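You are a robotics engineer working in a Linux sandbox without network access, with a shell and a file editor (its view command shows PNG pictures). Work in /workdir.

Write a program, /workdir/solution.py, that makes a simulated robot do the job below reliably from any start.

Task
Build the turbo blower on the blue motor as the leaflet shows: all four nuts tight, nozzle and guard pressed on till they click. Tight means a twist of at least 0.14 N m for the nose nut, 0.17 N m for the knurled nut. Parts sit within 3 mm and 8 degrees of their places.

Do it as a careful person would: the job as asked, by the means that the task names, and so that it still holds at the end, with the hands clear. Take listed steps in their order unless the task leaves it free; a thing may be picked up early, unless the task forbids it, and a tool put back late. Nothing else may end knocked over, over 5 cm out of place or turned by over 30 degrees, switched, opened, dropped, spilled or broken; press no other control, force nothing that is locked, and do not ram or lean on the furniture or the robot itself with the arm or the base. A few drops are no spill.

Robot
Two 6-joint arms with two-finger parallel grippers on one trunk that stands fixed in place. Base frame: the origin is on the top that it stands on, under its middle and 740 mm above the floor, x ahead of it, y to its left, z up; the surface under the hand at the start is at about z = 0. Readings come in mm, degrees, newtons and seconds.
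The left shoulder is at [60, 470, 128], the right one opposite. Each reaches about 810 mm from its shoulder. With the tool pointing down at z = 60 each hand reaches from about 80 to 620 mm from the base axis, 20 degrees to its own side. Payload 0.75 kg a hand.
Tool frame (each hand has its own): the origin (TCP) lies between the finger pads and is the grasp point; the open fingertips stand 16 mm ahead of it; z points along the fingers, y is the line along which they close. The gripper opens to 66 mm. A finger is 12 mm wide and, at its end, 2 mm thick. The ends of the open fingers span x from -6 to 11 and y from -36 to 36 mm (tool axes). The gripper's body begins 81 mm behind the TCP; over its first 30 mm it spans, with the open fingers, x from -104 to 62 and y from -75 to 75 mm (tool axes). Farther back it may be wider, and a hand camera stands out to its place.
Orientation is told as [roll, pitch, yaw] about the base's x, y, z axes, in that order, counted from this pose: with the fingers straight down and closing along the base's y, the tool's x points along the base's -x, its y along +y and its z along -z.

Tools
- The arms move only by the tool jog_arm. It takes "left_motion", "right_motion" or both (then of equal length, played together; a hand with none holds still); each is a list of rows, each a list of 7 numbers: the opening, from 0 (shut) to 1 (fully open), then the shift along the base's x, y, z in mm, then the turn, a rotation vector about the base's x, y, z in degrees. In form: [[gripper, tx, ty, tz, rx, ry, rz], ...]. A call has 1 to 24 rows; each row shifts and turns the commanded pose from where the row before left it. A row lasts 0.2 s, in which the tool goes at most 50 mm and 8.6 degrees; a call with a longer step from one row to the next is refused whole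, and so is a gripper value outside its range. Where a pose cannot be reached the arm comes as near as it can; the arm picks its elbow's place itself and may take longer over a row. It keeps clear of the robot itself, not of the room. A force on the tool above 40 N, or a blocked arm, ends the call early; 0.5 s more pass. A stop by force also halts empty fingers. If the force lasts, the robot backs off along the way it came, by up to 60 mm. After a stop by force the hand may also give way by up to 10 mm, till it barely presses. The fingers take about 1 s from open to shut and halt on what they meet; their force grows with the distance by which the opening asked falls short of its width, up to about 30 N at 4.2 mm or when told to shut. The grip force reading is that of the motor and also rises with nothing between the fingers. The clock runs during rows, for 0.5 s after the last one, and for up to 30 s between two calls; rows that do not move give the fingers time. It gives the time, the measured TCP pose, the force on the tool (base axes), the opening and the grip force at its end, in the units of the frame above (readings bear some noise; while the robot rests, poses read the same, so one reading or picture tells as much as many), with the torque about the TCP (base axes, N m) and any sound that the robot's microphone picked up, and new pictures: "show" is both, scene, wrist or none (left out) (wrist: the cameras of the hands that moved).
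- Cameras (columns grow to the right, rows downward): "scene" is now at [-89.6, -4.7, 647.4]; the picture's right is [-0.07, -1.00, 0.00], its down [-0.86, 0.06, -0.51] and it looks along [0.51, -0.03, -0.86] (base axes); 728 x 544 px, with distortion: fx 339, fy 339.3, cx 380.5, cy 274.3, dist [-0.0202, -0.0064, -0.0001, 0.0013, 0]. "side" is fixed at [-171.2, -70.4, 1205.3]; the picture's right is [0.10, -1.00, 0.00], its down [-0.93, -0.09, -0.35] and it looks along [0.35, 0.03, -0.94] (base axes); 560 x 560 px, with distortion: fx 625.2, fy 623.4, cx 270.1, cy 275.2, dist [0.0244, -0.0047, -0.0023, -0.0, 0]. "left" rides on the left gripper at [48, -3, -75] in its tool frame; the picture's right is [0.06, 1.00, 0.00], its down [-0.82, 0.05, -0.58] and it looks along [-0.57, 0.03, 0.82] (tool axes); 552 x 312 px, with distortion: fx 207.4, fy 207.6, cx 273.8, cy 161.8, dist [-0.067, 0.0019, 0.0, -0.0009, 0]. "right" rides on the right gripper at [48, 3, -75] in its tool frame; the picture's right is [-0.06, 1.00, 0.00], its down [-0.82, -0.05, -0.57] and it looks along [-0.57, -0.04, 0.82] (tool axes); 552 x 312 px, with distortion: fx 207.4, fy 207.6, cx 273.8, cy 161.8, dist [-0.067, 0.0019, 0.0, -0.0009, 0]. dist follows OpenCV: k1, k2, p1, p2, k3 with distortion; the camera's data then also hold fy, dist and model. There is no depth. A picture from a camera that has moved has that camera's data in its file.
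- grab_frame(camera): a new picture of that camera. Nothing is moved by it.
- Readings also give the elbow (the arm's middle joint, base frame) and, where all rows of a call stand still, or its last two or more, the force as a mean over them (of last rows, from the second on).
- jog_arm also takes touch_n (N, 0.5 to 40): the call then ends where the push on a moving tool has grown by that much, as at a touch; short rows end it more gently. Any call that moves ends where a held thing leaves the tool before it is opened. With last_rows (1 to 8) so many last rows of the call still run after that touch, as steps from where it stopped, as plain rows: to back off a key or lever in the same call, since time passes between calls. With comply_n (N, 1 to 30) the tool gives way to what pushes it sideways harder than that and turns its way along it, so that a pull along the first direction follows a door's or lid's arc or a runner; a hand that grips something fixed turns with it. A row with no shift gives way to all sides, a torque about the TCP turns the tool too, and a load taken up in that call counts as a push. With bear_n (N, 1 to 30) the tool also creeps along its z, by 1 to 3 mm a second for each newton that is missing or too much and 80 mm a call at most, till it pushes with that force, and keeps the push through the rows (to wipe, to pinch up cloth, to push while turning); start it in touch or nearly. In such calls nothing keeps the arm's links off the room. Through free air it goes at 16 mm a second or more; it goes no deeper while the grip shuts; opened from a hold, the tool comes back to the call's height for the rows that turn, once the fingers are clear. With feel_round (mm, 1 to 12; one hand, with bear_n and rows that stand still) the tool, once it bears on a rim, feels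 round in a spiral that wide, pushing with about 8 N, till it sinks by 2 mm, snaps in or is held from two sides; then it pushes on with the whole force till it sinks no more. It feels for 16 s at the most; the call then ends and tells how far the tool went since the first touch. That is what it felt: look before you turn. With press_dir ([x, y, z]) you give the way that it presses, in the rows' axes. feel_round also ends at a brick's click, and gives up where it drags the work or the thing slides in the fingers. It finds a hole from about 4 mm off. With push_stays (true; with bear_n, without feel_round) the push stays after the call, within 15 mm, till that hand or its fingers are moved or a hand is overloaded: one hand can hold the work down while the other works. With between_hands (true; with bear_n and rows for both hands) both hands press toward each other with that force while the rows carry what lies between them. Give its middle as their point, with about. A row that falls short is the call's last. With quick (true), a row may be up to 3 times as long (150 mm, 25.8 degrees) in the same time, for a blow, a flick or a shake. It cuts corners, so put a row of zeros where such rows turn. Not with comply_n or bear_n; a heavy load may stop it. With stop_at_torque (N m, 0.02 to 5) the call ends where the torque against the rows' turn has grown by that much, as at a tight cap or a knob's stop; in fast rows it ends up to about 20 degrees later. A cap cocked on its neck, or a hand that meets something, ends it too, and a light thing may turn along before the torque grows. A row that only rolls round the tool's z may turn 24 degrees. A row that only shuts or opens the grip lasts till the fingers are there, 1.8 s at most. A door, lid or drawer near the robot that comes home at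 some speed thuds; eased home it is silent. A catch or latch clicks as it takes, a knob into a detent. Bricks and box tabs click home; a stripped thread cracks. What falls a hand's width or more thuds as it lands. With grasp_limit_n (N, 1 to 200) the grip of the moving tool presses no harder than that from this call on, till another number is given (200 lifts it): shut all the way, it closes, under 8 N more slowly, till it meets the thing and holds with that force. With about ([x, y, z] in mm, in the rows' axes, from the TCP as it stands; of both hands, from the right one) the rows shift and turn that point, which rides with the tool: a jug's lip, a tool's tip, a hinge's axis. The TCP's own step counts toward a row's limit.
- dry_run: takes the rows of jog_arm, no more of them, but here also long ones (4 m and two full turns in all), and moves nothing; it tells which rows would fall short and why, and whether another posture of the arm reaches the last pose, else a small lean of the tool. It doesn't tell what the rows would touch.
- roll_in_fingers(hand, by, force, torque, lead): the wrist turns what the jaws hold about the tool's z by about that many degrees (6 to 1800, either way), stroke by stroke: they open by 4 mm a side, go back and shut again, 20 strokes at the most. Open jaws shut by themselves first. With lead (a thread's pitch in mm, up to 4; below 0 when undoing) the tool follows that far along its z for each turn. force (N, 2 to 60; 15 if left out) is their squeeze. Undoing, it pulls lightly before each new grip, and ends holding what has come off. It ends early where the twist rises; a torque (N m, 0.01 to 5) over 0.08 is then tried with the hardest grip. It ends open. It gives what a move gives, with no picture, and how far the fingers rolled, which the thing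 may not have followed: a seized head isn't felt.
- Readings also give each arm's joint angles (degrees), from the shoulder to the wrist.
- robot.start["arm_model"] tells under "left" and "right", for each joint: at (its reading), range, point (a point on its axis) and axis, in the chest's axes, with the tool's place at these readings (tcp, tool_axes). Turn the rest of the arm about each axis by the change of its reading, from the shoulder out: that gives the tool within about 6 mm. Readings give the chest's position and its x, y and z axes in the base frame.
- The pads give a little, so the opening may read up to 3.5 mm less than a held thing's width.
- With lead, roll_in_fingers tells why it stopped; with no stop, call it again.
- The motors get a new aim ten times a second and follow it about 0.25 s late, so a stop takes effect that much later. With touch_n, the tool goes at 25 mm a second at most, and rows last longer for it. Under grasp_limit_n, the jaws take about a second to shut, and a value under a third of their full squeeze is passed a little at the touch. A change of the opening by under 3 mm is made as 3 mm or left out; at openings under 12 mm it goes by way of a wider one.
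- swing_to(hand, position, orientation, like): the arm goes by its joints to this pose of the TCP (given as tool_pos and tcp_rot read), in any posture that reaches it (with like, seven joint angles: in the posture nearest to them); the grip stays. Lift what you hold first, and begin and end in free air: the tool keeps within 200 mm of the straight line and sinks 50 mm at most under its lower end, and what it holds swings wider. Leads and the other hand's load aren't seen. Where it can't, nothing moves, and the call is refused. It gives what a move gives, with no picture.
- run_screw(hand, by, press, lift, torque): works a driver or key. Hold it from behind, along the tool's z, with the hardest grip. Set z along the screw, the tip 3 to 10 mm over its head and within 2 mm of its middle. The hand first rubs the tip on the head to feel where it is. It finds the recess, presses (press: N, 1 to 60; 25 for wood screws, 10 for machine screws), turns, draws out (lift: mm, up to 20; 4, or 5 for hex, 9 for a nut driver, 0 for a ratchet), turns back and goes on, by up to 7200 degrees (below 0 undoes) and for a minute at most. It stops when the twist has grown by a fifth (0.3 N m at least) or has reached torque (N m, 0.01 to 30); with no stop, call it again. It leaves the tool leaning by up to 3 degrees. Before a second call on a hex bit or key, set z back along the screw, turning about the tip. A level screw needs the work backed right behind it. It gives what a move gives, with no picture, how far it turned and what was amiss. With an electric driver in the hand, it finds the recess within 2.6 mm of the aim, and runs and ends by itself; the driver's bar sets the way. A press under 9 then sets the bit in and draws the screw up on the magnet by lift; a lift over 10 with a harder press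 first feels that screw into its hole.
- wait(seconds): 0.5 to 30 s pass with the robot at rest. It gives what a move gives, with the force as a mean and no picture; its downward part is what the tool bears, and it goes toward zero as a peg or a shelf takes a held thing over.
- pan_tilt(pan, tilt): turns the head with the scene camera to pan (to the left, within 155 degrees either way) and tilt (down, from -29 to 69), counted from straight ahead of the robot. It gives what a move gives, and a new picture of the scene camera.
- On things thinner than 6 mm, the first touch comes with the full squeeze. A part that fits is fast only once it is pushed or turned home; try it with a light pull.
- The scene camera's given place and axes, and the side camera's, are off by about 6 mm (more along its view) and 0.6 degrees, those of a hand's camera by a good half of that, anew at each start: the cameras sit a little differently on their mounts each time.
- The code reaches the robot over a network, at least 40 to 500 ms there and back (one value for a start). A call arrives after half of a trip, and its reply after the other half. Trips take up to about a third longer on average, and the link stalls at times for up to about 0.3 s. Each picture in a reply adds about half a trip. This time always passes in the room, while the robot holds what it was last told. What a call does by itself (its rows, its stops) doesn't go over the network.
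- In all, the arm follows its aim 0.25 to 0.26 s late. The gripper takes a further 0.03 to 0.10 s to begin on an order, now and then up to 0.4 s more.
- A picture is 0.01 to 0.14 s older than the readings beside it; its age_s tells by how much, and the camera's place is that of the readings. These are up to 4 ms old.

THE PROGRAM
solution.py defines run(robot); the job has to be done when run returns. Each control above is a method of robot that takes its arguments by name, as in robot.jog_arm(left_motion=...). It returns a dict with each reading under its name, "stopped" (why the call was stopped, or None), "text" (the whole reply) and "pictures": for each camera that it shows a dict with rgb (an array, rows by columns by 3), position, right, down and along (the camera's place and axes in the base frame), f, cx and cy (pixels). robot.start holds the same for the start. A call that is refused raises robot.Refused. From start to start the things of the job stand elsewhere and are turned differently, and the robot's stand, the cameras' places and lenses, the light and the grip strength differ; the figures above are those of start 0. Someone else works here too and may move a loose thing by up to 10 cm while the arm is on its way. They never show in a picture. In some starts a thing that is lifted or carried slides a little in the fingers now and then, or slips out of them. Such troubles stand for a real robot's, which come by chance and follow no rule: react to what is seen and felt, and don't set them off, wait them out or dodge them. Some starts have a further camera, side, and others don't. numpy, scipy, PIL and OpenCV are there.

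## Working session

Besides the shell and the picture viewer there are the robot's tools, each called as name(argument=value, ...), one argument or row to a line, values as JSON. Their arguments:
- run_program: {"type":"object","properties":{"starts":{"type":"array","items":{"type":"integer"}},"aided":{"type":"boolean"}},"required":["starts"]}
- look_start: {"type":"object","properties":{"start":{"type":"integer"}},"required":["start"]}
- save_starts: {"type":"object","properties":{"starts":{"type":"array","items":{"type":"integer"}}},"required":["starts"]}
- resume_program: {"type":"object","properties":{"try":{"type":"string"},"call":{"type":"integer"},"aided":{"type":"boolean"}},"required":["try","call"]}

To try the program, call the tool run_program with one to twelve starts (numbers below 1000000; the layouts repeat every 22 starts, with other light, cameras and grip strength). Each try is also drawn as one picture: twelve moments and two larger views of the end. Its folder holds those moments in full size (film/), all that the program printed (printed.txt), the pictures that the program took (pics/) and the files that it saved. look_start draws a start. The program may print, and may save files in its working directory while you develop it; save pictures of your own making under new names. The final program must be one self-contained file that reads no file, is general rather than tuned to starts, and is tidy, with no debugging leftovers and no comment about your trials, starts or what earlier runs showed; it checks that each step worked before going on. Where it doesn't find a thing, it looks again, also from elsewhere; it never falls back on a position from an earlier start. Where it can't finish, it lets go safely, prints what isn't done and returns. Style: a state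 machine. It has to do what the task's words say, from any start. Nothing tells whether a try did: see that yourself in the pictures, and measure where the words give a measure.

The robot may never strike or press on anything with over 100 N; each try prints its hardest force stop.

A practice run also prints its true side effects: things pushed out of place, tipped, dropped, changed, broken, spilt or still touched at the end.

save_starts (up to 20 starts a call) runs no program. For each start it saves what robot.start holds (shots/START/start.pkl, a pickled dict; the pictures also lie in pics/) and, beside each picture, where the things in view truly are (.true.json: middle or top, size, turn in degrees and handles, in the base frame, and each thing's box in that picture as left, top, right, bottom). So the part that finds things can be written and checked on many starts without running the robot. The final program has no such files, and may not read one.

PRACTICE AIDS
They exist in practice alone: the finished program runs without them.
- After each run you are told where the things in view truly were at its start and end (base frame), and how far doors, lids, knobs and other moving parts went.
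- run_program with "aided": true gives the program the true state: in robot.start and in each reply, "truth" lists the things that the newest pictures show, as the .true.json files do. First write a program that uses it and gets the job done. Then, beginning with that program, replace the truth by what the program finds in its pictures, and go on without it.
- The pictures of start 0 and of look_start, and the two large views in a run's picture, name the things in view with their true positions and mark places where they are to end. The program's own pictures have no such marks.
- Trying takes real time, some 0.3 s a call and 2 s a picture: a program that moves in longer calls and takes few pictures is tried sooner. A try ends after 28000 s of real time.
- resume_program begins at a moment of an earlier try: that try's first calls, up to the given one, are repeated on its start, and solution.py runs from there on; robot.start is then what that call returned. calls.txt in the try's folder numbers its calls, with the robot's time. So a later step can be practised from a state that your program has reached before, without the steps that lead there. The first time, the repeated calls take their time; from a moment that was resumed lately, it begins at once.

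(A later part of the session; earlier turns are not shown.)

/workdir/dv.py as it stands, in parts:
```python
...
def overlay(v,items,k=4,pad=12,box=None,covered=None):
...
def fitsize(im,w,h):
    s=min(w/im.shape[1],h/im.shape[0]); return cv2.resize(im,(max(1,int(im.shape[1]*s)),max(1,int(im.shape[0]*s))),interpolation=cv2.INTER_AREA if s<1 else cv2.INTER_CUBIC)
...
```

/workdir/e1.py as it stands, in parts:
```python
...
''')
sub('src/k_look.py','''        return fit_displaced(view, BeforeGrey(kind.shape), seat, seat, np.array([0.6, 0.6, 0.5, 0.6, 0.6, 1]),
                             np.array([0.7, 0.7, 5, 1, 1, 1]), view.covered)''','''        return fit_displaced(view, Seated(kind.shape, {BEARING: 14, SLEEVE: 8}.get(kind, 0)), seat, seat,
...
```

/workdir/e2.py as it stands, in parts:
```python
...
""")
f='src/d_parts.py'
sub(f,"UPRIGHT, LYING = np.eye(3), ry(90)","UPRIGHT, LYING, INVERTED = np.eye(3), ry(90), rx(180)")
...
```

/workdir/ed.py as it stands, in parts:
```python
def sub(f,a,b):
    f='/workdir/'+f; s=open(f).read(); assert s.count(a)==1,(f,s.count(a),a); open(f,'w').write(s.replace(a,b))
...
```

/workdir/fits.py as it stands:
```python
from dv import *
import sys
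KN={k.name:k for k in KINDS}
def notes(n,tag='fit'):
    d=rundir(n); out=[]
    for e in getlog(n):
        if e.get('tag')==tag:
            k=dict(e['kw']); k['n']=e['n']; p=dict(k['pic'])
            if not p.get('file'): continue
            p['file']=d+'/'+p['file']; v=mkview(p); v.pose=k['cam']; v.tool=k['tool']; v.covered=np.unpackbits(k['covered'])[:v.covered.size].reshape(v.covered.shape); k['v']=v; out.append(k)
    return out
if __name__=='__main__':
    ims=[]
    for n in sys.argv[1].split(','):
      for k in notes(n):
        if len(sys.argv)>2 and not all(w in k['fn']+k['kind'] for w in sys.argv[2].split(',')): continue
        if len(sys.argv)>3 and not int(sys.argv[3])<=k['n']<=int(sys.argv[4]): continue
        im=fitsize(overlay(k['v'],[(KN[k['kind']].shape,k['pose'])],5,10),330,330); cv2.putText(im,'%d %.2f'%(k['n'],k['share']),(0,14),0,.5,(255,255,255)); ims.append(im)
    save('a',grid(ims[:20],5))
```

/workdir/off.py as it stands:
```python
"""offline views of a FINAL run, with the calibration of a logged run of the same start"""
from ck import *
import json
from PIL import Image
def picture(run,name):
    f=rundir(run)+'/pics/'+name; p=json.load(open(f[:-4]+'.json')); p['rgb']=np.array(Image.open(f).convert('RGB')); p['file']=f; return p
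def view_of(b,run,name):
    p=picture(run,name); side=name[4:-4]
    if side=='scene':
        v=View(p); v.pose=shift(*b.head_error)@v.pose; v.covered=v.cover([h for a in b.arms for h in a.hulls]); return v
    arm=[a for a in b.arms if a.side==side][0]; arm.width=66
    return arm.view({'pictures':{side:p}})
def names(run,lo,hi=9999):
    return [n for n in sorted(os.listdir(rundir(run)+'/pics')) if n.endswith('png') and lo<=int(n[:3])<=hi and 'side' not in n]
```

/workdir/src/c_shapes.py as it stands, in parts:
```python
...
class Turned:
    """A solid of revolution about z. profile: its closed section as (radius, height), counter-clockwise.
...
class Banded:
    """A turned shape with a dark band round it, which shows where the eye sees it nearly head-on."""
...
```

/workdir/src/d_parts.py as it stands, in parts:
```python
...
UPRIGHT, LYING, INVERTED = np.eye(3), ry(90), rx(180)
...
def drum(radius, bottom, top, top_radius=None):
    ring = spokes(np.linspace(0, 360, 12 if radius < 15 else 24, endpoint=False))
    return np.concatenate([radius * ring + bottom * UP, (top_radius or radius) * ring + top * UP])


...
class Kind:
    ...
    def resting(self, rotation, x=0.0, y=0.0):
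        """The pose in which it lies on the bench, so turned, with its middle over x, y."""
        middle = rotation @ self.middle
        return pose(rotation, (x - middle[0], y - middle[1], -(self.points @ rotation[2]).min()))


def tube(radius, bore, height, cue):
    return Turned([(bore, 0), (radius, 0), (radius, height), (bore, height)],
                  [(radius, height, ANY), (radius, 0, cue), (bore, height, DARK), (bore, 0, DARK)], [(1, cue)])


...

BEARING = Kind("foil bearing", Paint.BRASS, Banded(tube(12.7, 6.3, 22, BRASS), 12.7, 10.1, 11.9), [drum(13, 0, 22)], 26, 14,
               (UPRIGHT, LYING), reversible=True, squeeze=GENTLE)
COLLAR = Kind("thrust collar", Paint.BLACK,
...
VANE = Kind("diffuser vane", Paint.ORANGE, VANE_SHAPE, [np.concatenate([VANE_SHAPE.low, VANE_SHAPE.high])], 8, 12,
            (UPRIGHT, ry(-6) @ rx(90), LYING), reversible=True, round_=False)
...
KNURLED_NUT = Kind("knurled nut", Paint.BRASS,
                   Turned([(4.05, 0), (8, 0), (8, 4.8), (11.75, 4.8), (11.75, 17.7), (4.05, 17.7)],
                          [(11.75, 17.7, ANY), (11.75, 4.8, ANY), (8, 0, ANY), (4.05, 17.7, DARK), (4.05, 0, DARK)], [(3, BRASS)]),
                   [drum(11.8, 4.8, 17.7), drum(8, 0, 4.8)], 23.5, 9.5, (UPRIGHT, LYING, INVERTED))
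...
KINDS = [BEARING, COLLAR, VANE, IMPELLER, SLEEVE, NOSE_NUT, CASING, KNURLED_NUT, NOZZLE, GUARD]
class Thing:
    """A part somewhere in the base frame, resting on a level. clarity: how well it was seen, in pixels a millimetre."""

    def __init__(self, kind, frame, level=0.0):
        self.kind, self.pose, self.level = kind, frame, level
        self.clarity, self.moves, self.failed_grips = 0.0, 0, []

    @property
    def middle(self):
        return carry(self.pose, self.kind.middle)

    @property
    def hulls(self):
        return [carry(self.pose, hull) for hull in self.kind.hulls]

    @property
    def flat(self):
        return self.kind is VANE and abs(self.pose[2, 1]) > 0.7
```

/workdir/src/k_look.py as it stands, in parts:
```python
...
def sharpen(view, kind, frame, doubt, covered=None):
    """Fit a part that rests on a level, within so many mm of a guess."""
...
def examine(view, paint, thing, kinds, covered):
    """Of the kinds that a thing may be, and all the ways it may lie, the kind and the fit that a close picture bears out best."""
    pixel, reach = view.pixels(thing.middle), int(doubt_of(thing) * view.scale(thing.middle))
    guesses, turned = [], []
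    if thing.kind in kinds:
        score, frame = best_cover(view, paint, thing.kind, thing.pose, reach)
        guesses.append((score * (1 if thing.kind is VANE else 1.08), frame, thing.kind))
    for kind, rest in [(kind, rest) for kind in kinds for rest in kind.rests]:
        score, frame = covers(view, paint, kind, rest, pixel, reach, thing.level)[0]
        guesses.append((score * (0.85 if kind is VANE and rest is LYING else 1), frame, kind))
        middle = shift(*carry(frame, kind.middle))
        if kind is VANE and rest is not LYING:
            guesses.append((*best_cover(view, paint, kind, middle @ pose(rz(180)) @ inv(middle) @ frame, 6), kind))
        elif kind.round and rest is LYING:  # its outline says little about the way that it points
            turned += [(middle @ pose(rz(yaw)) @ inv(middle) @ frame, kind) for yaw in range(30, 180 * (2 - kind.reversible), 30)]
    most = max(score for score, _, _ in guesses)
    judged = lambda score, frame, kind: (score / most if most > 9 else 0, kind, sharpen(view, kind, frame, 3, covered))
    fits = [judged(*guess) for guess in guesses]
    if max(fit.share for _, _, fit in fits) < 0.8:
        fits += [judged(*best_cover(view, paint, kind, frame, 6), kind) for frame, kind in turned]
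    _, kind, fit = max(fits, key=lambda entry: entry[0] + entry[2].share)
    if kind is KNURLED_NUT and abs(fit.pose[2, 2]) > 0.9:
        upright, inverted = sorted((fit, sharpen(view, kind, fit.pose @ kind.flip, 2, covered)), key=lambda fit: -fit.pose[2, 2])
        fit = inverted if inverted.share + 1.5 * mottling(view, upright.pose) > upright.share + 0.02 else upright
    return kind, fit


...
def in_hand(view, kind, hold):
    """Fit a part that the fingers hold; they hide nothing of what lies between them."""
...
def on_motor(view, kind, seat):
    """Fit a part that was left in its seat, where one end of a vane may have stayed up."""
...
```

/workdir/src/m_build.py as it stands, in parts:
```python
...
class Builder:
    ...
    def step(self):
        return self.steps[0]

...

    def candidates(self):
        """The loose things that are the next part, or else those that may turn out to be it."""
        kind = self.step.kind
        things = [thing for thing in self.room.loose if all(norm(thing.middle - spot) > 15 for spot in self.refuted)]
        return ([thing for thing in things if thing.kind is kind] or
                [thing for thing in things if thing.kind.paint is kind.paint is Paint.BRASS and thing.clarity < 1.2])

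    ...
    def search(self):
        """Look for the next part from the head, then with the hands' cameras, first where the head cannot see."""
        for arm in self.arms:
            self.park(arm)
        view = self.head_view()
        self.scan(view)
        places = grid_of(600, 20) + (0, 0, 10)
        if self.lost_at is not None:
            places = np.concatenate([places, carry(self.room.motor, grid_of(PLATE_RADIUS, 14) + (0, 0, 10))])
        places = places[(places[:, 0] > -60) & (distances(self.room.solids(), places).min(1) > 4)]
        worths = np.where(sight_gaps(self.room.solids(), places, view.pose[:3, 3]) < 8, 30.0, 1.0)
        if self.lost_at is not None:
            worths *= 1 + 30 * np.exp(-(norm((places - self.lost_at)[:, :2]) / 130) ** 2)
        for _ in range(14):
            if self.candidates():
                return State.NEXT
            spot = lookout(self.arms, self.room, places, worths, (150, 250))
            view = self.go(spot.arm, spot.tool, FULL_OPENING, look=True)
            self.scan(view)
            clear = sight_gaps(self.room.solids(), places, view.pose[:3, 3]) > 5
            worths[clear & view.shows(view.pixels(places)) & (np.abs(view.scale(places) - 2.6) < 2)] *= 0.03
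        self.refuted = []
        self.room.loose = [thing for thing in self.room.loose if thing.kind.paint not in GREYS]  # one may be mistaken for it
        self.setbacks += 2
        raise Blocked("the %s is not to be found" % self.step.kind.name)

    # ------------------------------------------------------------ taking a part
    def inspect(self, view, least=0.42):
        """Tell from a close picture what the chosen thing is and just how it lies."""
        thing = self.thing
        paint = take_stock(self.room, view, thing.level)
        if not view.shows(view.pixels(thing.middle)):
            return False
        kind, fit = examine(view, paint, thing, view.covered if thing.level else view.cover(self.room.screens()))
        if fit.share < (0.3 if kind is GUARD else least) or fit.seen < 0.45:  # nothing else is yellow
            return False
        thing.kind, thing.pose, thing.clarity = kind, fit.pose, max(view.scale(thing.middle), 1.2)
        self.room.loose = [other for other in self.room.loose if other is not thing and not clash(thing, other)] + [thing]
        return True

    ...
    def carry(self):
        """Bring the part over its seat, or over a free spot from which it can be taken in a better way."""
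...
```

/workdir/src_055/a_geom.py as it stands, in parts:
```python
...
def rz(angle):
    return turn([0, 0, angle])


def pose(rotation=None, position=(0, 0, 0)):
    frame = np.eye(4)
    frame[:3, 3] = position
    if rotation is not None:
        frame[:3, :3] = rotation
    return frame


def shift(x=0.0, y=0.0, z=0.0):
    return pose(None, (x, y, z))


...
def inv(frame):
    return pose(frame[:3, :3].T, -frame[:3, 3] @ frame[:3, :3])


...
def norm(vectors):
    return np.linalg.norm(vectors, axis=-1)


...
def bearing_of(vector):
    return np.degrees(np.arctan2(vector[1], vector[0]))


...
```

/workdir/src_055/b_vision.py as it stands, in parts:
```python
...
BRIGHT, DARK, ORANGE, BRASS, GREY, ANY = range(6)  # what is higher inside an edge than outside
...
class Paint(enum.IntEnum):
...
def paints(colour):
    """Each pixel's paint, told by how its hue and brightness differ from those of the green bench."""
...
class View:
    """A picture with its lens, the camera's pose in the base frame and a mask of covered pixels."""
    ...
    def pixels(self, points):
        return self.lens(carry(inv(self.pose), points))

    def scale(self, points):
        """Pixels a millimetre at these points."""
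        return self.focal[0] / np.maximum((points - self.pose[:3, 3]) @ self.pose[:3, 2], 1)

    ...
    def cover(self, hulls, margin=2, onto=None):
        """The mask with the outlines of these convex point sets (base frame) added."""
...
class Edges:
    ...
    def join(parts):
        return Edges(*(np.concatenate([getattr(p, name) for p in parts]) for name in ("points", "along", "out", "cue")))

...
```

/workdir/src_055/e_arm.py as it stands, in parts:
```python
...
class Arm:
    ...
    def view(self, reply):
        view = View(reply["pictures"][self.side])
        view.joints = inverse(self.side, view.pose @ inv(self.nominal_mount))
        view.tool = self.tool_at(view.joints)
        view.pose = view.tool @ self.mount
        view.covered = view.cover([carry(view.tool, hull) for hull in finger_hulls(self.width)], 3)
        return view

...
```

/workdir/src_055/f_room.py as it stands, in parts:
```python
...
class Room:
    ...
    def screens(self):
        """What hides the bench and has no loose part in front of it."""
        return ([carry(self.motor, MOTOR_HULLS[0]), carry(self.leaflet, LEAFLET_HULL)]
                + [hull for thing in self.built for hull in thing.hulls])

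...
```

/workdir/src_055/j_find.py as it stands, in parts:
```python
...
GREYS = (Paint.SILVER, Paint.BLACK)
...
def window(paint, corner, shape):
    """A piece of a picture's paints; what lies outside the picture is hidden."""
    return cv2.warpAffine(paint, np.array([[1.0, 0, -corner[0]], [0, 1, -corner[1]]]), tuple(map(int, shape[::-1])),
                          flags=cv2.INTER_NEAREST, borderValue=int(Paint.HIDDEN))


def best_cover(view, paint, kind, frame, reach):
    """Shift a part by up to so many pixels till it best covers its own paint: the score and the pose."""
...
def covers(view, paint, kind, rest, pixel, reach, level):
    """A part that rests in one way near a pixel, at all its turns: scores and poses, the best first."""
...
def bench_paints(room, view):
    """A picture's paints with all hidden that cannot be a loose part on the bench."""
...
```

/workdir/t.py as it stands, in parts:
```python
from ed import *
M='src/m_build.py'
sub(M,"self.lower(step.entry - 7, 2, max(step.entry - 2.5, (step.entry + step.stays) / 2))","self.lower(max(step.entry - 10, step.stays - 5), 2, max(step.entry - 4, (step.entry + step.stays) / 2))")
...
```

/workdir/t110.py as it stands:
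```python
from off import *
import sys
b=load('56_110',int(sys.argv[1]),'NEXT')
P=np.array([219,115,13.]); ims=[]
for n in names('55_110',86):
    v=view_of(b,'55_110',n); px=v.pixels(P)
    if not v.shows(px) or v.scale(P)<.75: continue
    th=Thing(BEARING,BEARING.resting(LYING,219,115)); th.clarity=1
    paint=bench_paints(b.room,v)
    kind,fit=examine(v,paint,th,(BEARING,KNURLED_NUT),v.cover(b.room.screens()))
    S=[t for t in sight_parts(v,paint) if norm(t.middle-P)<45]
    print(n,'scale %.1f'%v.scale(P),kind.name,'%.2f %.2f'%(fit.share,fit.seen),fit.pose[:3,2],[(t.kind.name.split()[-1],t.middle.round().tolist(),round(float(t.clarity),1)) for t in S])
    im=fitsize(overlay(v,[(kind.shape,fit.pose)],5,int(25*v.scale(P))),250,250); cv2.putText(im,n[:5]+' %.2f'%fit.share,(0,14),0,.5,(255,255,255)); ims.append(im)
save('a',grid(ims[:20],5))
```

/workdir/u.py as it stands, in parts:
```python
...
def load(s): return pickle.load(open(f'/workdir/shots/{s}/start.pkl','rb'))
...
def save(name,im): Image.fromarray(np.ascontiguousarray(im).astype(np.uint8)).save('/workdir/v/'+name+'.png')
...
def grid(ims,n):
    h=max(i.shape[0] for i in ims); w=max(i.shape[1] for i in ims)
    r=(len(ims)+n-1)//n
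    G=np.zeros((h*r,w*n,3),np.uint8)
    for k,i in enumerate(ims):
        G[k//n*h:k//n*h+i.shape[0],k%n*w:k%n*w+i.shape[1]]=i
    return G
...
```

```bash
cd /workdir && cat vex.py ck.py devlog.py | head -150; cat build.py; cat devtail.py
```

```text
from fits import *
import glob,time
runs=sys.argv[1].split(',')
cnt=0;t0=time.time()
for n in runs:
    for k in notes(n):
        if k['fn']!='examine' or 'vane' not in k['kind']: continue
        v=k['v']; th=Thing(VANE,k['pose'],82.5*(k['pose'][2,3]>50)); th.clarity=1.2
        P=paints(v.colour)
        if th.level: P[P<Paint.RED]=Paint.BENCH
        P[v.covered>0]=Paint.HIDDEN
        kind,fit=examine(v,P,th,v.covered)
        T=[x for x in k['truth'] if 'vane' in x['name']]
        x=min(T,key=lambda x:norm(np.array(x['centre'])-th.middle)) if T else None
        cnt+=1
        end=abs(fit.pose[2,0])>0.7
        tend=x and x['tilt']>60 and 0
        if end or k['share']<0.6: print(n,k['n'],'old %.2f new %.2f'%(k['share'],fit.share),'END' if end else '', carry(fit.pose,VANE.middle).round(), x and (np.round(x['centre']),round(x['tilt'])))
print(cnt,time.time()-t0)
from dv import *
import dv,pickle,gzip,glob,os
np.set_printoptions(precision=1,suppress=True,linewidth=200)
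class _U(pickle.Unpickler):
    def persistent_load(s,p):
        G=vars(dv); return {'g':lambda:G[p[1]],'s':lambda:STEPS[p[1]],'seat':lambda:STEPS[p[1][0]].seats[p[1][1]],'e':lambda:State[p[1]],'r':lambda:None,'none':lambda:None}[p[0]]()
def load(run,call,state='*'):
    f=sorted(glob.glob(rundir(run)+'/ck_%04d_%s.pkl'%(call,state)),key=os.path.getmtime)[0]
    b=Builder.__new__(Builder); b.__dict__.update(_U(gzip.open(f,'rb')).load()); return b
import pickle as _pk, os as _os, time as _tm, glob as _gl
class Logged:
    def __init__(s,robot):
        s._r=robot; s.Refused=robot.Refused; s._f=open('log.pkl','wb'); s._seen=set(); s.n=0
        s.truth=[]; s.start=robot.start; s._put('start',{},robot.start,0)
    def _put(s,name,kw,r,dt):
        new=sorted(set(_gl.glob('pics/*.png'))-s._seen); s._seen|=set(new)
        if r.get('pictures'): s.truth=r.get('truth',[])
        d=dict(r); P={}
        for c,p in (r.get('pictures') or {}).items():
            f=[x for x in new if x.endswith('_'+c+'.png')]
            P[c]={k:v for k,v in p.items() if k!='rgb'}; P[c]['file']=f[-1] if f else None; p['file']=P[c]['file']
        d['pictures']=P
        _pk.dump(dict(n=s.n,name=name,kw=kw,r=d,dt=dt),s._f); s._f.flush()
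    def note(s,tag,**kw):
        _pk.dump(dict(n=s.n,name='note',tag=tag,kw=kw),s._f); s._f.flush()
    def __getattr__(s,name):
        def call(**kw):
            t=_tm.time(); r=getattr(s._r,name)(**kw); s.n+=1; s._put(name,kw,r,_tm.time()-t); return r
        return call
import sys,glob,json,os
# usage: build.py final | build.py [k=v ...]
src='\n\n'.join(open(f).read().strip('\n')+'\n' for f in sorted(glob.glob('/workdir/src/*.py')))
if sys.argv[1:]==['final']: open('/workdir/solution.py','w').write(src); sys.exit()
cfg={}
for a in sys.argv[1:]:
    k,v=a.split('=',1); cfg[k]=int(v) if v.lstrip('-').isdigit() else v
if 'from' in cfg:
    from u import rundir
    n,call=cfg['from'].split(':'); d=rundir(n); f=sorted(glob.glob(d+'/ck_%04d_*.pkl'%int(call)),key=os.path.getmtime)[0 if cfg.get('first',1) else -1]; cfg['ckpt']=f; cfg['call']=int(call); print(f)
parts=[src]+[open('/workdir/'+f).read() for f in('devlog.py','devtruth.py')]+['CFG=%r\n'%cfg,open('/workdir/'+cfg.get('exp','devexp')+'.py').read(),open('/workdir/devtail.py').read()]
open('/workdir/solution.py','w').write('\n'.join(parts)); compile('\n'.join(parts),'solution.py','exec')
import pickle, traceback, io, os, time
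np.set_printoptions(precision=1,suppress=True,linewidth=200)
_G=globals()
def _named():
    d={}
    for k,v in list(_G.items()):
        if isinstance(v,type) and v.__module__==_G.get('__name__') or isinstance(v,Kind): d[id(v)]=('g',k)
    for i,s in enumerate(STEPS):
        d.setdefault(id(s),('s',i))
        for j,x in enumerate(s.seats): d.setdefault(id(x),('seat',(i,j)))
    for s in State: d[id(s)]=('e',s.name)
    return d
class _P(pickle.Pickler):
    def persistent_id(s,o):
        if o is s.robot: return ('r',0)
        if isinstance(o,np.ndarray) and o.ndim==3 and o.size>1e5: return ('none',0)
        return s.names.get(id(o))
class _U(pickle.Unpickler):
    def persistent_load(s,p):
        return {'g':lambda:_G[p[1]],'s':lambda:STEPS[p[1]],'seat':lambda:STEPS[p[1][0]].seats[p[1][1]],'e':lambda:State[p[1]],'r':lambda:s.robot,'none':lambda:None}[p[0]]()
def dump_state(b,f):
    import gzip
    with gzip.open(f,'wb',1) as h: p=_P(h); p.robot=b.robot; p.names=_named(); p.dump({k:v for k,v in b.__dict__.items() if not callable(v) or k=='robot'})
def load_state(b,f):
    import gzip
    with gzip.open(f,'rb') as h: u=_U(h); u.robot=b.robot; b.__dict__.update(u.load())
LOG=None
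_view_init=View.__init__
def _vi(s,p): _view_init(s,p); s.pic={k:v for k,v in p.items() if k!='rgb'}
View.__init__=_vi
def _true(kind,at,gate=60):
    T=[x for x in LOG.truth if TRUE_NAMES.get(x['name']) is kind and norm(np.array(x['centre'][:2])-at[:2])<gate]
    if not T: return ''
    x=min(T,key=lambda x:norm(np.array(x['centre'])-at)); return 'TRUE c%s z%s yaw %.0f tilt %.0f'%(np.array(x['centre']),np.array(x['foot_top_z']),x['yaw'],x['tilt'])
_depth=[0]
def _logged_fit(name):
    f=_G[name]
    def g(view,*a,**k):
        _depth[0]+=1
        try: r=f(view,*a,**k)
        finally: _depth[0]-=1
        if _depth[0] or not LOG: return r
        if name=='examine': kind,fit=r; ref=a[1].pose
        else: kind,fit=a[0],r; ref=view.tool@a[1] if name=='in_hand' else a[1]
        LOG.note('fit',fn=name,kind=kind.name,pic=view.pic,cam=view.pose,tool=getattr(view,'tool',None),pose=fit.pose,share=fit.share,count=fit.count,ref=ref,covered=np.packbits(view.covered),truth=LOG.truth,both=[(x.pose,x.share) for x in getattr(fit,'both',())])
        both=getattr(fit,'both',None); mid=carry(fit.pose,kind.middle)
        print('   %s %s share %.2f n %d seen %.2f'%(name,kind.name,fit.share,fit.count,fit.seen),untwist(inv(ref)@fit.pose),'near %.2f far %.2f %s'%(both[0].share,both[1].share,untwist(inv(ref)@both[1].pose)) if both else '','at',mid,_true(kind,mid))
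        return r
    _G[name]=g
for _n in ('sharpen','in_hand','examine','on_motor'): _logged_fit(_n)
_stock=take_stock
def take_stock(room,view,level=0.0):
    before=list(room.loose); r=_stock(room,view,level); sh=lambda t:'%s%s%s'%(t.kind.name.split()[-1],'' if t.pose[2,2]>0.9 else '~',t.middle[:2].round().astype(int))
    d=['+'+sh(t) for t in room.loose if t not in before]+['-'+sh(t) for t in before if t not in room.loose]
    if d: print('   stock',view.pic.get('file'),*d)
    return r
_send=Arm.send
def _s(arm,rows,look=False,**o):
    try: return _send(arm,rows,look,**o)
    finally:
        b=BUILDER; extra=''
        if b.hold is not None and b.arm is arm and b.choice is not None and b.choice.part is not None and b.state.name not in('GRASP',): extra='rel %s'%untwist(inv(b.choice.part)@arm.tool@b.hold)
        elif b.state.name=='GRASP': extra='rel %s'%untwist(inv(b.choice.tool)@arm.tool)
        elif b.state.name=='PRESS': extra='tips %s tilt %.0f'%(carry(inv(b.choice.part)@arm.tool,(3.5,0,16)),tilt_of(arm.tool))
        elif b.state.name=='TIGHTEN': extra='tips %s tw %.2f rolled %.0f'%(carry(inv(b.choice.part)@arm.tool,(1,0,14)),arm.twist,arm.rolled)
        else: extra='at %s'%arm.tool[:3,3].round()
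        r=arm.reply
        print('     #%d %s rows %d w %.1f gf %.0f F %s %s %s %s'%(LOG.n,arm.side[0],len(rows),arm.width,r[arm.side+'_grip_force'],np.round(r[arm.side+'_contact_force']),extra,o or '',(r['stopped'] or '').replace('; the commanded pose is now the measured one','')[:150]),r.get('heard') or '',r.get('the %s tool went since the first touch'%arm.side,''))
Arm.send=_s
def run(robot):
    global LOG,BUILDER
    import sys
    out=sys.stdout; sys.stdout=open('trace.txt','w',buffering=1)
    LOG=robot=Logged(robot); b=BUILDER=Dev.__new__(Dev); troubles=[]
    if CFG.get('ckpt'):
        b.robot=robot; load_state(b,CFG['ckpt']); robot.n=CFG['call']
        for a in b.arms: a.read(robot.start)
        b.__dict__.setdefault("dropped",False); b.__dict__.setdefault("report",[])
    else: b.__init__(robot)
    try:
        while b.state is not State.DONE:
            dump_state(b,'ck_%04d_%s.pkl'%(robot.n,b.state.name))
            print('#%d %s %s left %d cpu %.0f'%(robot.n,b.state.name,b.step.kind.name if b.steps else '',len(b.steps),time.process_time()))
            if b.stop(): break
            n=b.setbacks; b.state=b.one() if hasattr(b,'one') else b.advance()
            if b.setbacks>n: print('!!',b.trouble); troubles.append('#%d %s'%(robot.n,b.trouble[:40]))
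    except Exception:
        traceback.print_exc(file=sys.stdout); traceback.print_exc(limit=-2,file=out)
    sys.stdout=out; print('end',b.state.name,'left',len(b.steps),'built',len(b.room.built),'calls',robot.n,troubles[:5],len(troubles))
```

```bash
cd /workdir && cat dv.py | head -20; cat > t110c.py <<'EOF'
from off import *
import sys,dv
b=load('56_110',36,'NEXT')
P=np.array([219,115,13.]); ims=[]
for n in ['132_left.png','189_left.png','196_left.png','172_left.png']:
    v=view_of(b,'55_110',n); px=v.pixels(P)
    paint=bench_paints(b.room,v); cov=v.cover(b.room.screens())
    for kind in (BEARING,KNURLED_NUT):
        s,f=covers(v,paint,kind,LYING,px,int(11*v.scale(P)),0)[0]
        mid=shift(*carry(f,kind.middle)); out=[]
        for yaw in range(0,180*(2-kind.reversible),30):
            s2,g=best_cover(v,paint,kind,mid@pose(rz(yaw))@inv(mid)@f,6)
            fit=sharpen(v,kind,g,3,cov); out.append((fit.share,s2,best_cover(v,paint,kind,fit.pose,1)[0],bearing_of(fit.pose[:3,2]),fit))
        print(n,kind.name,['%.2f/%.0f/%.0f@%.0f'%o[:4] for o in sorted(out,key=lambda o:-o[0])[:4]])
        fit=max(out,key=lambda o:o[0])[4]
        ims.append(fitsize(overlay(v,[(kind.shape,fit.pose)],8,int(20*v.scale(P))),320,320))
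    c=px.astype(int); r=int(20*v.scale(P))
    pal=np.array([(0,120,0),(60,60,60),(200,200,200),(0,0,0),(255,0,0),(255,128,0),(200,170,50),(255,255,0)],np.uint8)
    ims.append(cv2.resize(pal[window(paint,c-r,(2*r,2*r))],(320,320),interpolation=0))
save('a',grid(ims,3))
EOF
python t110c.py
```

```text
import glob as _g
from ef import *
import ef as _ef
for _f in sorted(_g.glob('/workdir/src/[a-y]_*.py')): exec(compile(open(_f).read(),_f,'exec'))
def mkview(p): rgb(p); return View(p)
def overlay(v,items,k=4,pad=12,box=None,covered=None):
    im=up((np.clip(v.colour,0,1)*255).astype(np.uint8),k); A=[]
    for shape,T in items:
        tc=inv(v.pose)@T; e=shape.edges(inv(tc)[:3,3]); at,n=e.in_picture(v,tc); ok=v.shows(at,covered); A.append(at)
        if ok.sum():
            o,f=find_steps(v,at,n,e.cue,1.5); good=f&(abs(o)<.8)
            draw(im,at[ok&good],k,(0,255,255),1); draw(im,at[ok&~good],k,(255,0,255),1)
    if box is None:
        A=np.vstack(A); box=[*(A.min(0)-pad),*(A.max(0)+pad)]
    b=np.clip(np.array(box),0,[v.colour.shape[1]-1,v.colour.shape[0]-1]*2).astype(int)*k
    return im[b[1]:max(b[3],b[1]+4),b[0]:max(b[2],b[0]+4)]
def fitsize(im,w,h):
    s=min(w/im.shape[1],h/im.shape[0]); return cv2.resize(im,(max(1,int(im.shape[1]*s)),max(1,int(im.shape[0]*s))),interpolation=cv2.INTER_AREA if s<1 else cv2.INTER_CUBIC)
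def search_xy(v,shape,T,half,step,covered=None,yaws=(0,)):
    a=np.arange(-half,half+.01,step); best=(-9,None)
132_left.png foil bearing ['0.72/684/680@107', '0.38/662/637@-164', '0.25/569/672@-173', '0.23/535/666@-163']
132_left.png knurled nut ['0.67/535/466@-73', '0.67/475/293@106', '0.65/472/467@-74', '0.46/604/603@17']Traceback (most recent call last):
  File "/workdir/t110c.py", line 6, in <module>
    v=view_of(b,'55_110',n); px=v.pixels(P)
  File "/workdir/off.py", line 8, in view_of
    p=picture(run,name); side=name[4:-4]
  File "/workdir/off.py", line 6, in picture
    f=rundir(run)+'/pics/'+name; p=json.load(open(f[:-4]+'.json')); p['rgb']=np.array(Image.open(f).convert('RGB')); p['file']=f; return p
                                             ~~~~^^^^^^^^^^^^^^^^
FileNotFoundError: [Errno 2] No such file or directory: '/workdir/runs/055_start110/pics/189_left.json'
```

View /workdir/v/a.png

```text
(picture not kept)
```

```bash
cd /workdir && cat ed.py && cat > e7.py <<'EOF'
from ed import *
f='src/k_look.py'
sub(f,'''for yaw in range(30, 180 * (2 - kind.reversible), 30)]''','''for yaw in range(0, 180 * (2 - kind.reversible), 20)]''')
sub(f,'''    judged = lambda score, frame, kind: (score / most if most > 9 else 0, kind, sharpen(view, kind, frame, 3, covered))
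    fits = [judged(*guess) for guess in guesses]
''','''
    def judged(score, frame, kind):
        fit = sharpen(view, kind, frame, 3, covered)
        kept = min(score, 1.1 * best_cover(view, paint, kind, fit.pose, 1)[0])
        return kept / most if most > 9 else 0, kind, fit

    fits = [judged(*guess) for guess in guesses]
''')
EOF
python e7.py && time python t110.py 36
```

```text
def sub(f,a,b):
    f='/workdir/'+f; s=open(f).read(); assert s.count(a)==1,(f,s.count(a),a); open(f,'w').write(s.replace(a,b))
def between(f,a,b,new):
    f='/workdir/'+f; s=open(f).read(); i=s.index(a); j=s.index(b,i+1) if b else len(s); open(f,'w').write(s[:i]+new+s[j:])
101_left.png scale 0.8 foil bearing 0.71 1.00 [ 0.3 -1.  -0. ] [('vane', [187.0, 114.0, 3.0], 0.8), ('bearing', [216.0, 117.0, 11.0], 0.7)]
117_left.png scale 1.0 foil bearing 0.68 1.00 [-0.3  1.  -0. ] [('vane', [187.0, 115.0, 3.0], 0.9), ('bearing', [216.0, 117.0, 11.0], 0.9)]
132_left.png scale 1.2 foil bearing 0.72 1.00 [-0.3  1.   0. ] [('vane', [186.0, 113.0, 3.0], 1.1), ('nut', [217.0, 116.0, 9.0], 0.6)]
145_left.png scale 0.8 foil bearing 0.66 1.00 [-0.3  0.9 -0. ] [('vane', [186.0, 116.0, 3.0], 0.8), ('bearing', [217.0, 117.0, 11.0], 0.6)]
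152_right.png scale 1.0 foil bearing 0.77 1.00 [-0.3  1.   0. ] [('vane', [186.0, 112.0, 3.0], 1.1), ('bearing', [216.0, 116.0, 11.0], 0.9)]
153_right.png scale 1.1 foil bearing 0.68 1.00 [-0.3  1.   0. ] [('bearing', [215.0, 116.0, 11.0], 1.1), ('vane', [198.0, 111.0, 12.0], 0.2)]
157_left.png scale 0.8 foil bearing 0.60 1.00 [-0.3  1.   0. ] [('vane', [186.0, 115.0, 3.0], 0.9), ('bearing', [216.0, 118.0, 11.0], 0.7)]
160_left.png scale 0.8 foil bearing 0.79 1.00 [-0.3  1.  -0. ] [('bearing', [217.0, 115.0, 11.0], 0.8), ('vane', [187.0, 114.0, 3.0], 0.7)]
166_right.png scale 1.3 foil bearing 0.72 1.00 [-0.3  1.   0. ] [('vane', [186.0, 113.0, 3.0], 1.2), ('bearing', [216.0, 116.0, 13.0], 1.1)]
171_left.png scale 1.5 foil bearing 0.61 1.00 [-0.3  1.  -0. ] [('bearing', [217.0, 118.0, 13.0], 1.4), ('vane', [186.0, 114.0, 3.0], 0.9)]
172_left.png scale 1.9 foil bearing 0.42 1.00 [-0.3  1.   0. ] [('vane', [187.0, 114.0, 3.0], 1.6), ('bearing', [216.0, 117.0, 13.0], 1.3)]
176_left.png scale 1.1 knurled nut 0.53 0.58 [-0.  0. -1.] [('nut', [219.0, 117.0, 9.0], 0.5)]
177_left.png scale 1.0 foil bearing 0.64 1.00 [-0.3  1.  -0. ] [('vane', [186.0, 114.0, 3.0], 1.0), ('nut', [217.0, 115.0, 9.0], 0.8)]
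179_right.png scale 0.8 foil bearing 0.00 0.00 [ 1.  -0.2  0. ] []
189_right.png scale 1.0 foil bearing 0.63 1.00 [-0.3  1.  -0. ] [('bearing', [181.0, 109.0, 11.0], 1.0), ('nut', [217.0, 116.0, 9.0], 0.8)]
196_left.png scale 0.8 foil bearing 0.71 1.00 [-0.2  1.  -0. ] [('vane', [186.0, 115.0, 3.0], 0.8), ('nut', [217.0, 117.0, 9.0], 0.6)]
real	0m23.802s
user	0m24.003s
sys	0m0.187s
```

View /workdir/v/a.png

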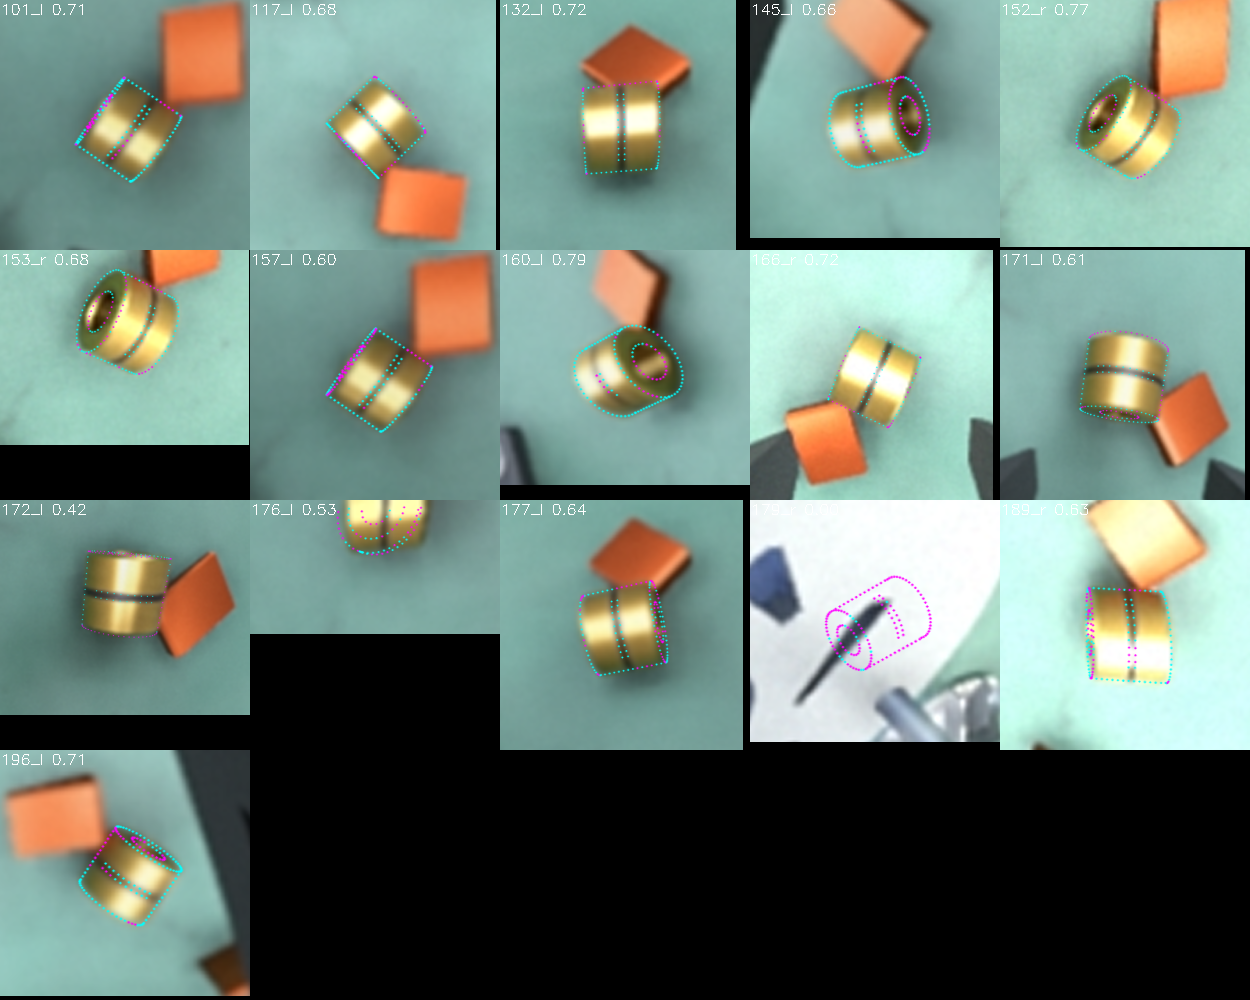

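```bash
cd /workdir && cat > t110c.py <<'EOF'
from off import *
import sys,dv
b=load('56_110',36,'NEXT')
P=np.array([219,115,13.]); ims=[]
for n in ['172_left.png','171_left.png','166_right.png']:
    v=view_of(b,'55_110',n); px=v.pixels(P)
    paint=bench_paints(b.room,v); cov=v.cover(b.room.screens())
    th=Thing(BEARING,BEARING.resting(LYING,219,115)); th.clarity=1
    kind,fit=examine(v,paint,th,(BEARING,KNURLED_NUT),cov)
    ims.append(fitsize(overlay(v,[(kind.shape,fit.pose)],9,int(3*v.scale(P))),480,480))
    print(carry(fit.pose,kind.middle))
save('a',grid(ims,3))
EOF
python t110c.py
```

```text
[216.1 117.2  11.9]
[216.5 117.2  12. ]
[216.5 115.9  12.8]
```

View /workdir/v/a.png

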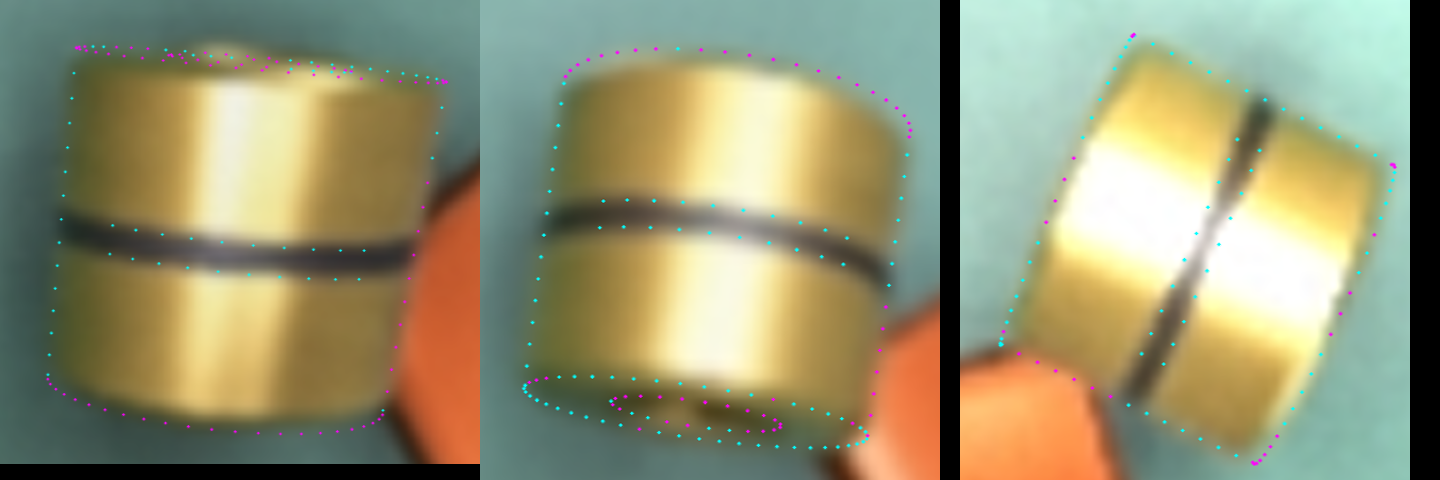

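```bash
cd /workdir && cat fits.py | head -30; ls runs | awk -F_ '{print $1}' | uniq -c | tail -12
```

```text
from dv import *
import sys
KN={k.name:k for k in KINDS}
def notes(n,tag='fit'):
    d=rundir(n); out=[]
    for e in getlog(n):
        if e.get('tag')==tag:
            k=dict(e['kw']); k['n']=e['n']; p=dict(k['pic'])
            if not p.get('file'): continue
            p['file']=d+'/'+p['file']; v=mkview(p); v.pose=k['cam']; v.tool=k['tool']; v.covered=np.unpackbits(k['covered'])[:v.covered.size].reshape(v.covered.shape); k['v']=v; out.append(k)
    return out
if __name__=='__main__':
    ims=[]
    for n in sys.argv[1].split(','):
      for k in notes(n):
        if len(sys.argv)>2 and not all(w in k['fn']+k['kind'] for w in sys.argv[2].split(',')): continue
        if len(sys.argv)>3 and not int(sys.argv[3])<=k['n']<=int(sys.argv[4]): continue
        im=fitsize(overlay(k['v'],[(KN[k['kind']].shape,k['pose'])],5,10),330,330); cv2.putText(im,'%d %.2f'%(k['n'],k['share']),(0,14),0,.5,(255,255,255)); ims.append(im)
    save('a',grid(ims[:20],5))
      1 045
      1 046
     12 047
      1 048
     12 049
      1 050
     12 051
      1 052
      1 053
      1 054
     12 055
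      4 056
```

```bash
cd /workdir && cat > tb.py <<'EOF'
from fits import *
import glob,collections
R=[d.split('/')[-1] for d in sorted(glob.glob('runs/05[16]_start*')+glob.glob('runs/049_start*'))]
K=[]
for d in R:
    n='%d_%s'%(int(d[:3]),d.split('start')[1])
    try: K+=[k for k in notes(n) if 'bearing' in k['kind'] or k['fn']=='examine' and 'knurl' in k['kind']]
    except Exception as e: print(n,e)
print(len(K))
import pickle
for k in K: k['v'].colour=k['v'].colour.astype(np.float16)
pickle.dump([{**k,'v':k['v'].__dict__} for k in K],open('brass.pkl','wb'))
print(collections.Counter((k['fn'],k['kind']) for k in K))
EOF
time python tb.py
cat > tb2.py <<'EOF'
from off import *
import pickle
K=pickle.load(open('brass.pkl','rb'))
for k in K:
    v=View.__new__(View); v.__dict__.update(k['v']); v.colour=v.colour.astype(np.float32); k['v']=v
def shape(r,c,band=True,rb=6.3):
    t=Turned([(rb,0),(r-c,0),(r,c),(r,22-c),(r-c,22),(rb,22)],[(r,22-c,ANY),(r,c,BRASS),(rb,22,DARK),(rb,0,DARK)],[(2,BRASS)]) if c else tube(r,rb,22,BRASS)
    return Banded(t,r,10.1,11.9) if band else t
b=load('56_110',36,'NEXT')
L=[view_of(b,'55_110',n) for n in ['172_left.png','171_left.png','166_right.png','132_left.png','152_right.png','189_right.png']]
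if __name__=='__main__':
  for name,s in [('old',shape(12.7,0,False)),('band',shape(12.7,0)),('c.5',shape(12.7,.5)),('c.8',shape(12.8,.8)),('c1',shape(12.9,1)),('c.8nb',shape(12.8,.8,False))]:
    BEARING.shape=s; out=collections.defaultdict(list)
    for k in K:
        if 'bearing' not in k['kind']: continue
        v=k['v']
        if k['fn'] in('examine','sharpen'): f=sharpen(v,BEARING,k['ref'] if k['fn']=='sharpen' else pose(k['pose'][:3,:3],k['pose'][:3,3]*(1,1,0)),2,v.covered)
        elif k['fn']=='in_hand': f=in_hand(v,BEARING,inv(v.tool)@k['ref'])
        else: f=on_motor(v,BEARING,k['ref'])
        out[k['fn']].append([f.share,*(f.pose[:3,3]-k['pose'][:3,3]),norm((f.pose[:3,3]-k['pose'][:3,3])[:2])])
    print(name,' | '.join('%s %.2f min %.2f dz %.2f dxy %.2f'%(n,np.mean(x,0)[0],np.percentile(x,5,0)[0],np.mean(x,0)[3],np.mean(x,0)[4]) for n,x in out.items()))
    print('    lying',['%.2f'%sharpen(v,BEARING,BEARING.resting(rz(107)@LYING,216.5,116.5),3,v.cover(b.room.screens())).share for v in L])
EOF
time python tb2.py
```

```text
324
Counter({('examine', 'knurled nut'): 120, ('in_hand', 'foil bearing'): 86, ('on_motor', 'foil bearing'): 56, ('examine', 'foil bearing'): 32, ('sharpen', 'foil bearing'): 30})
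old examine 0.75 min 0.61 dz 0.00 dxy 0.05 | sharpen 0.77 min 0.66 dz -0.00 dxy 0.01 | in_hand 0.72 min 0.58 dz -0.01 dxy 0.01 | on_motor 0.74 min 0.59 dz 0.00 dxy 0.01
    lying ['0.31', '0.55', '0.67', '0.65', '0.68', '0.66']
band examine 0.75 min 0.61 dz 0.00 dxy 0.05 | sharpen 0.77 min 0.66 dz -0.00 dxy 0.01 | in_hand 0.72 min 0.58 dz -0.01 dxy 0.01 | on_motor 0.74 min 0.59 dz 0.00 dxy 0.01
    lying ['0.40', '0.62', '0.72', '0.75', '0.78', '0.65']
c.5 examine 0.76 min 0.63 dz 0.14 dxy 0.07 | sharpen 0.78 min 0.67 dz 0.27 dxy 0.07 | in_hand 0.70 min 0.54 dz 0.19 dxy 0.11 | on_motor 0.73 min 0.58 dz 0.00 dxy 0.19
    lying ['0.55', '0.74', '0.79', '0.84', '0.70', '0.66']
c.8 examine 0.74 min 0.61 dz -0.01 dxy 0.15 | sharpen 0.77 min 0.68 dz 0.09 dxy 0.13 | in_hand 0.70 min 0.54 dz 0.11 dxy 0.11 | on_motor 0.74 min 0.60 dz -0.02 dxy 0.47
    lying ['0.59', '0.75', '0.77', '0.69', '0.70', '0.65']
c1 examine 0.72 min 0.59 dz -0.14 dxy 0.28 | sharpen 0.75 min 0.66 dz -0.15 dxy 0.23 | in_hand 0.70 min 0.57 dz -0.04 dxy 0.16 | on_motor 0.74 min 0.60 dz -0.02 dxy 0.66
    lying ['0.58', '0.68', '0.74', '0.62', '0.71', '0.57']
c.8nb examine 0.74 min 0.61 dz -0.01 dxy 0.15 | sharpen 0.77 min 0.68 dz 0.09 dxy 0.13 | in_hand 0.70 min 0.54 dz 0.11 dxy 0.11 | on_motor 0.74 min 0.60 dz -0.02 dxy 0.47
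    lying ['0.48', '0.68', '0.74', '0.58', '0.67', '0.62']
real	0m38.493s
user	0m31.260s
sys	0m3.159s

real	1m27.703s
user	1m22.559s
sys	0m4.669s
```

```bash
cd /workdir && cat > e8.py <<'EOF'
from ed import *
f='src/d_parts.py'
sub(f,'''def tube(radius, bore, height, cue):
    return Turned([(bore, 0), (radius, 0), (radius, height), (bore, height)],
                  [(radius, height, ANY), (radius, 0, cue), (bore, height, DARK), (bore, 0, DARK)], [(1, cue)])
''','''def tube(radius, bore, height, cue, chamfer=0.0):
    return Turned([(bore, 0), (radius, chamfer), (radius, height - chamfer), (bore, height)],
                  [(radius, height - chamfer, ANY), (radius, chamfer, cue), (bore, height, DARK), (bore, 0, DARK)], [(1, cue)])
''')
sub(f,'''Banded(tube(12.7, 6.3, 22, BRASS), 12.7, 10.1, 11.9), [drum(13, 0, 22)], 26, 14,
               (UPRIGHT, LYING)''','''Banded(tube(12.7, 6.3, 22, BRASS, 0.5), 12.7, 10.1, 11.9), [drum(13, 0, 22)],
               26, 14, (UPRIGHT, LYING)''')
sub(f,'''    """A part somewhere in the base frame, resting on a level. clarity: how well it was seen, in pixels a millimetre."""
''','''    """A part somewhere in the base frame, resting on a level. clarity: how well it was seen, in pixels a millimetre.
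    proven: the kind that a close inspection showed it to be."""
''')
sub(f,'''        self.clarity, self.moves, self.failed_grips = 0.0, 0, []
''','''        self.clarity, self.proven, self.moves, self.failed_grips = 0.0, None, 0, []
''')
f='src/m_build.py'
sub(f,'''thing.kind.paint is kind.paint is Paint.BRASS and thing.clarity < 1.2])''','''kind in self.lookalikes(thing) and thing.proven in (None, kind)])''')
sub(f,'''    def candidates(self):
''','''    def lookalikes(self, thing):
        """The kinds that a thing may be; from afar the brass parts that are still to be fitted look alike."""
        brass = [kind for kind in KINDS if kind.paint is Paint.BRASS and any(step.kind is kind for step in self.steps)]
        return brass if brass and thing.kind.paint is Paint.BRASS else [thing.kind]

    def candidates(self):
''')
sub(f,'''        kind, fit = examine(view, paint, thing, view.covered if thing.level else view.cover(self.room.screens()))
''','''        covered = view.covered if thing.level else view.cover(self.room.screens())
        kind, fit = examine(view, paint, thing, self.lookalikes(thing), covered)
''')
sub(f,'''        thing.kind, thing.pose, thing.clarity = kind, fit.pose, max(view.scale(thing.middle), 1.2)
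''','''        thing.kind, thing.proven, thing.pose, thing.clarity = kind, kind, fit.pose, max(view.scale(thing.middle), 1.2)
''')
sub(f,'''        self.room.loose = [thing for thing in self.room.loose if thing.kind.paint not in GREYS]  # one may be mistaken for it
''','''        self.room.loose = [thing for thing in self.room.loose if thing.kind.paint not in GREYS]  # one may be mistaken for it
        for thing in self.room.loose:
            thing.proven = None
''')
sub('devtail.py','''        b.__dict__.setdefault("dropped",False)''','''        for t in b.room.loose+b.room.built: t.__dict__.setdefault("proven",None)
        b.__dict__.setdefault("dropped",False)''')
sub('vex.py','examine(v,P,th,v.covered)','examine(v,P,th,[VANE],v.covered)')
EOF
python e8.py
cat > tb3.py <<'EOF'
from tb2 import *
import time; t0=time.time(); n=0
for k in K:
    if k['fn']!='examine': continue
    v=k['v']; kind0=KN=[x for x in KINDS if x.name==k['kind']][0]
    th=Thing(kind0,k['ref']); th.clarity=1
    P=paints(v.colour); P[v.covered>0]=Paint.HIDDEN
    kind,fit=examine(v,P,th,[BEARING,KNURLED_NUT],v.covered); n+=1
    d=norm(carry(fit.pose,kind.middle)-carry(k['pose'],kind0.middle))
    if kind is not kind0 or d>1 or abs(fit.pose[2,2]-k['pose'][2,2])>.3 and kind is not BEARING or fit.share<k['share']-.1 or abs(fit.pose[2,2])<.9:
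        T=[x for x in k['truth'] if 'nut' in x['name'] or 'bearing' in x['name']]; x=min(T,key=lambda x:norm(np.array(x['centre'])-th.middle))
        print(k['pic']['file'],k['n'],kind0.name,'%.2f z%.1f'%(k['share'],k['pose'][2,2]),'->',kind.name,'%.2f z%.1f d %.1f'%(fit.share,fit.pose[2,2],d),x['name'],round(x['tilt']),'%.0f'%norm(np.array(x['centre'])-th.middle))
print(n,(time.time()-t0)/n)
EOF
python tb3.py; python vex.py 51_69,51_70,51_71,56_104,56_105 | tail -20
```

```text
pics/050_left.png 36 foil bearing 0.77 z1.0 -> foil bearing 0.62 z1.0 d 0.2 foil bearing 0 3
pics/782_left.png 728 knurled nut 0.80 z-0.0 -> knurled nut 0.80 z-0.0 d 0.0 knurled nut 90 4
pics/632_right.png 583 knurled nut 0.01 z1.0 -> knurled nut 0.01 z-0.0 d 11.5 knurled nut 0 59
pics/054_left.png 38 knurled nut 0.12 z-1.0 -> knurled nut 0.15 z-0.0 d 5.1 foil bearing 0 86
152 0.2678273304512626
51_69 226 old 0.48 new 0.48  [322. 160.  12.] (array([318., 160.,  12.]), 0)
51_69 227 old 0.53 new 0.51  [322. 161.  11.] (array([318., 160.,  12.]), 0)
51_71 261 old 0.59 new 0.56  [389. 428.   4.] (array([386., 430.,   3.]), 90)
51_71 303 old 0.53 new 0.56  [288. 320.   2.] (array([285., 321.,   3.]), 90)
56_105 271 old 0.18 new 0.51  [137. 202.  11.] (array([143., 270.,  57.]), 40)
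60 17.462446212768555
```

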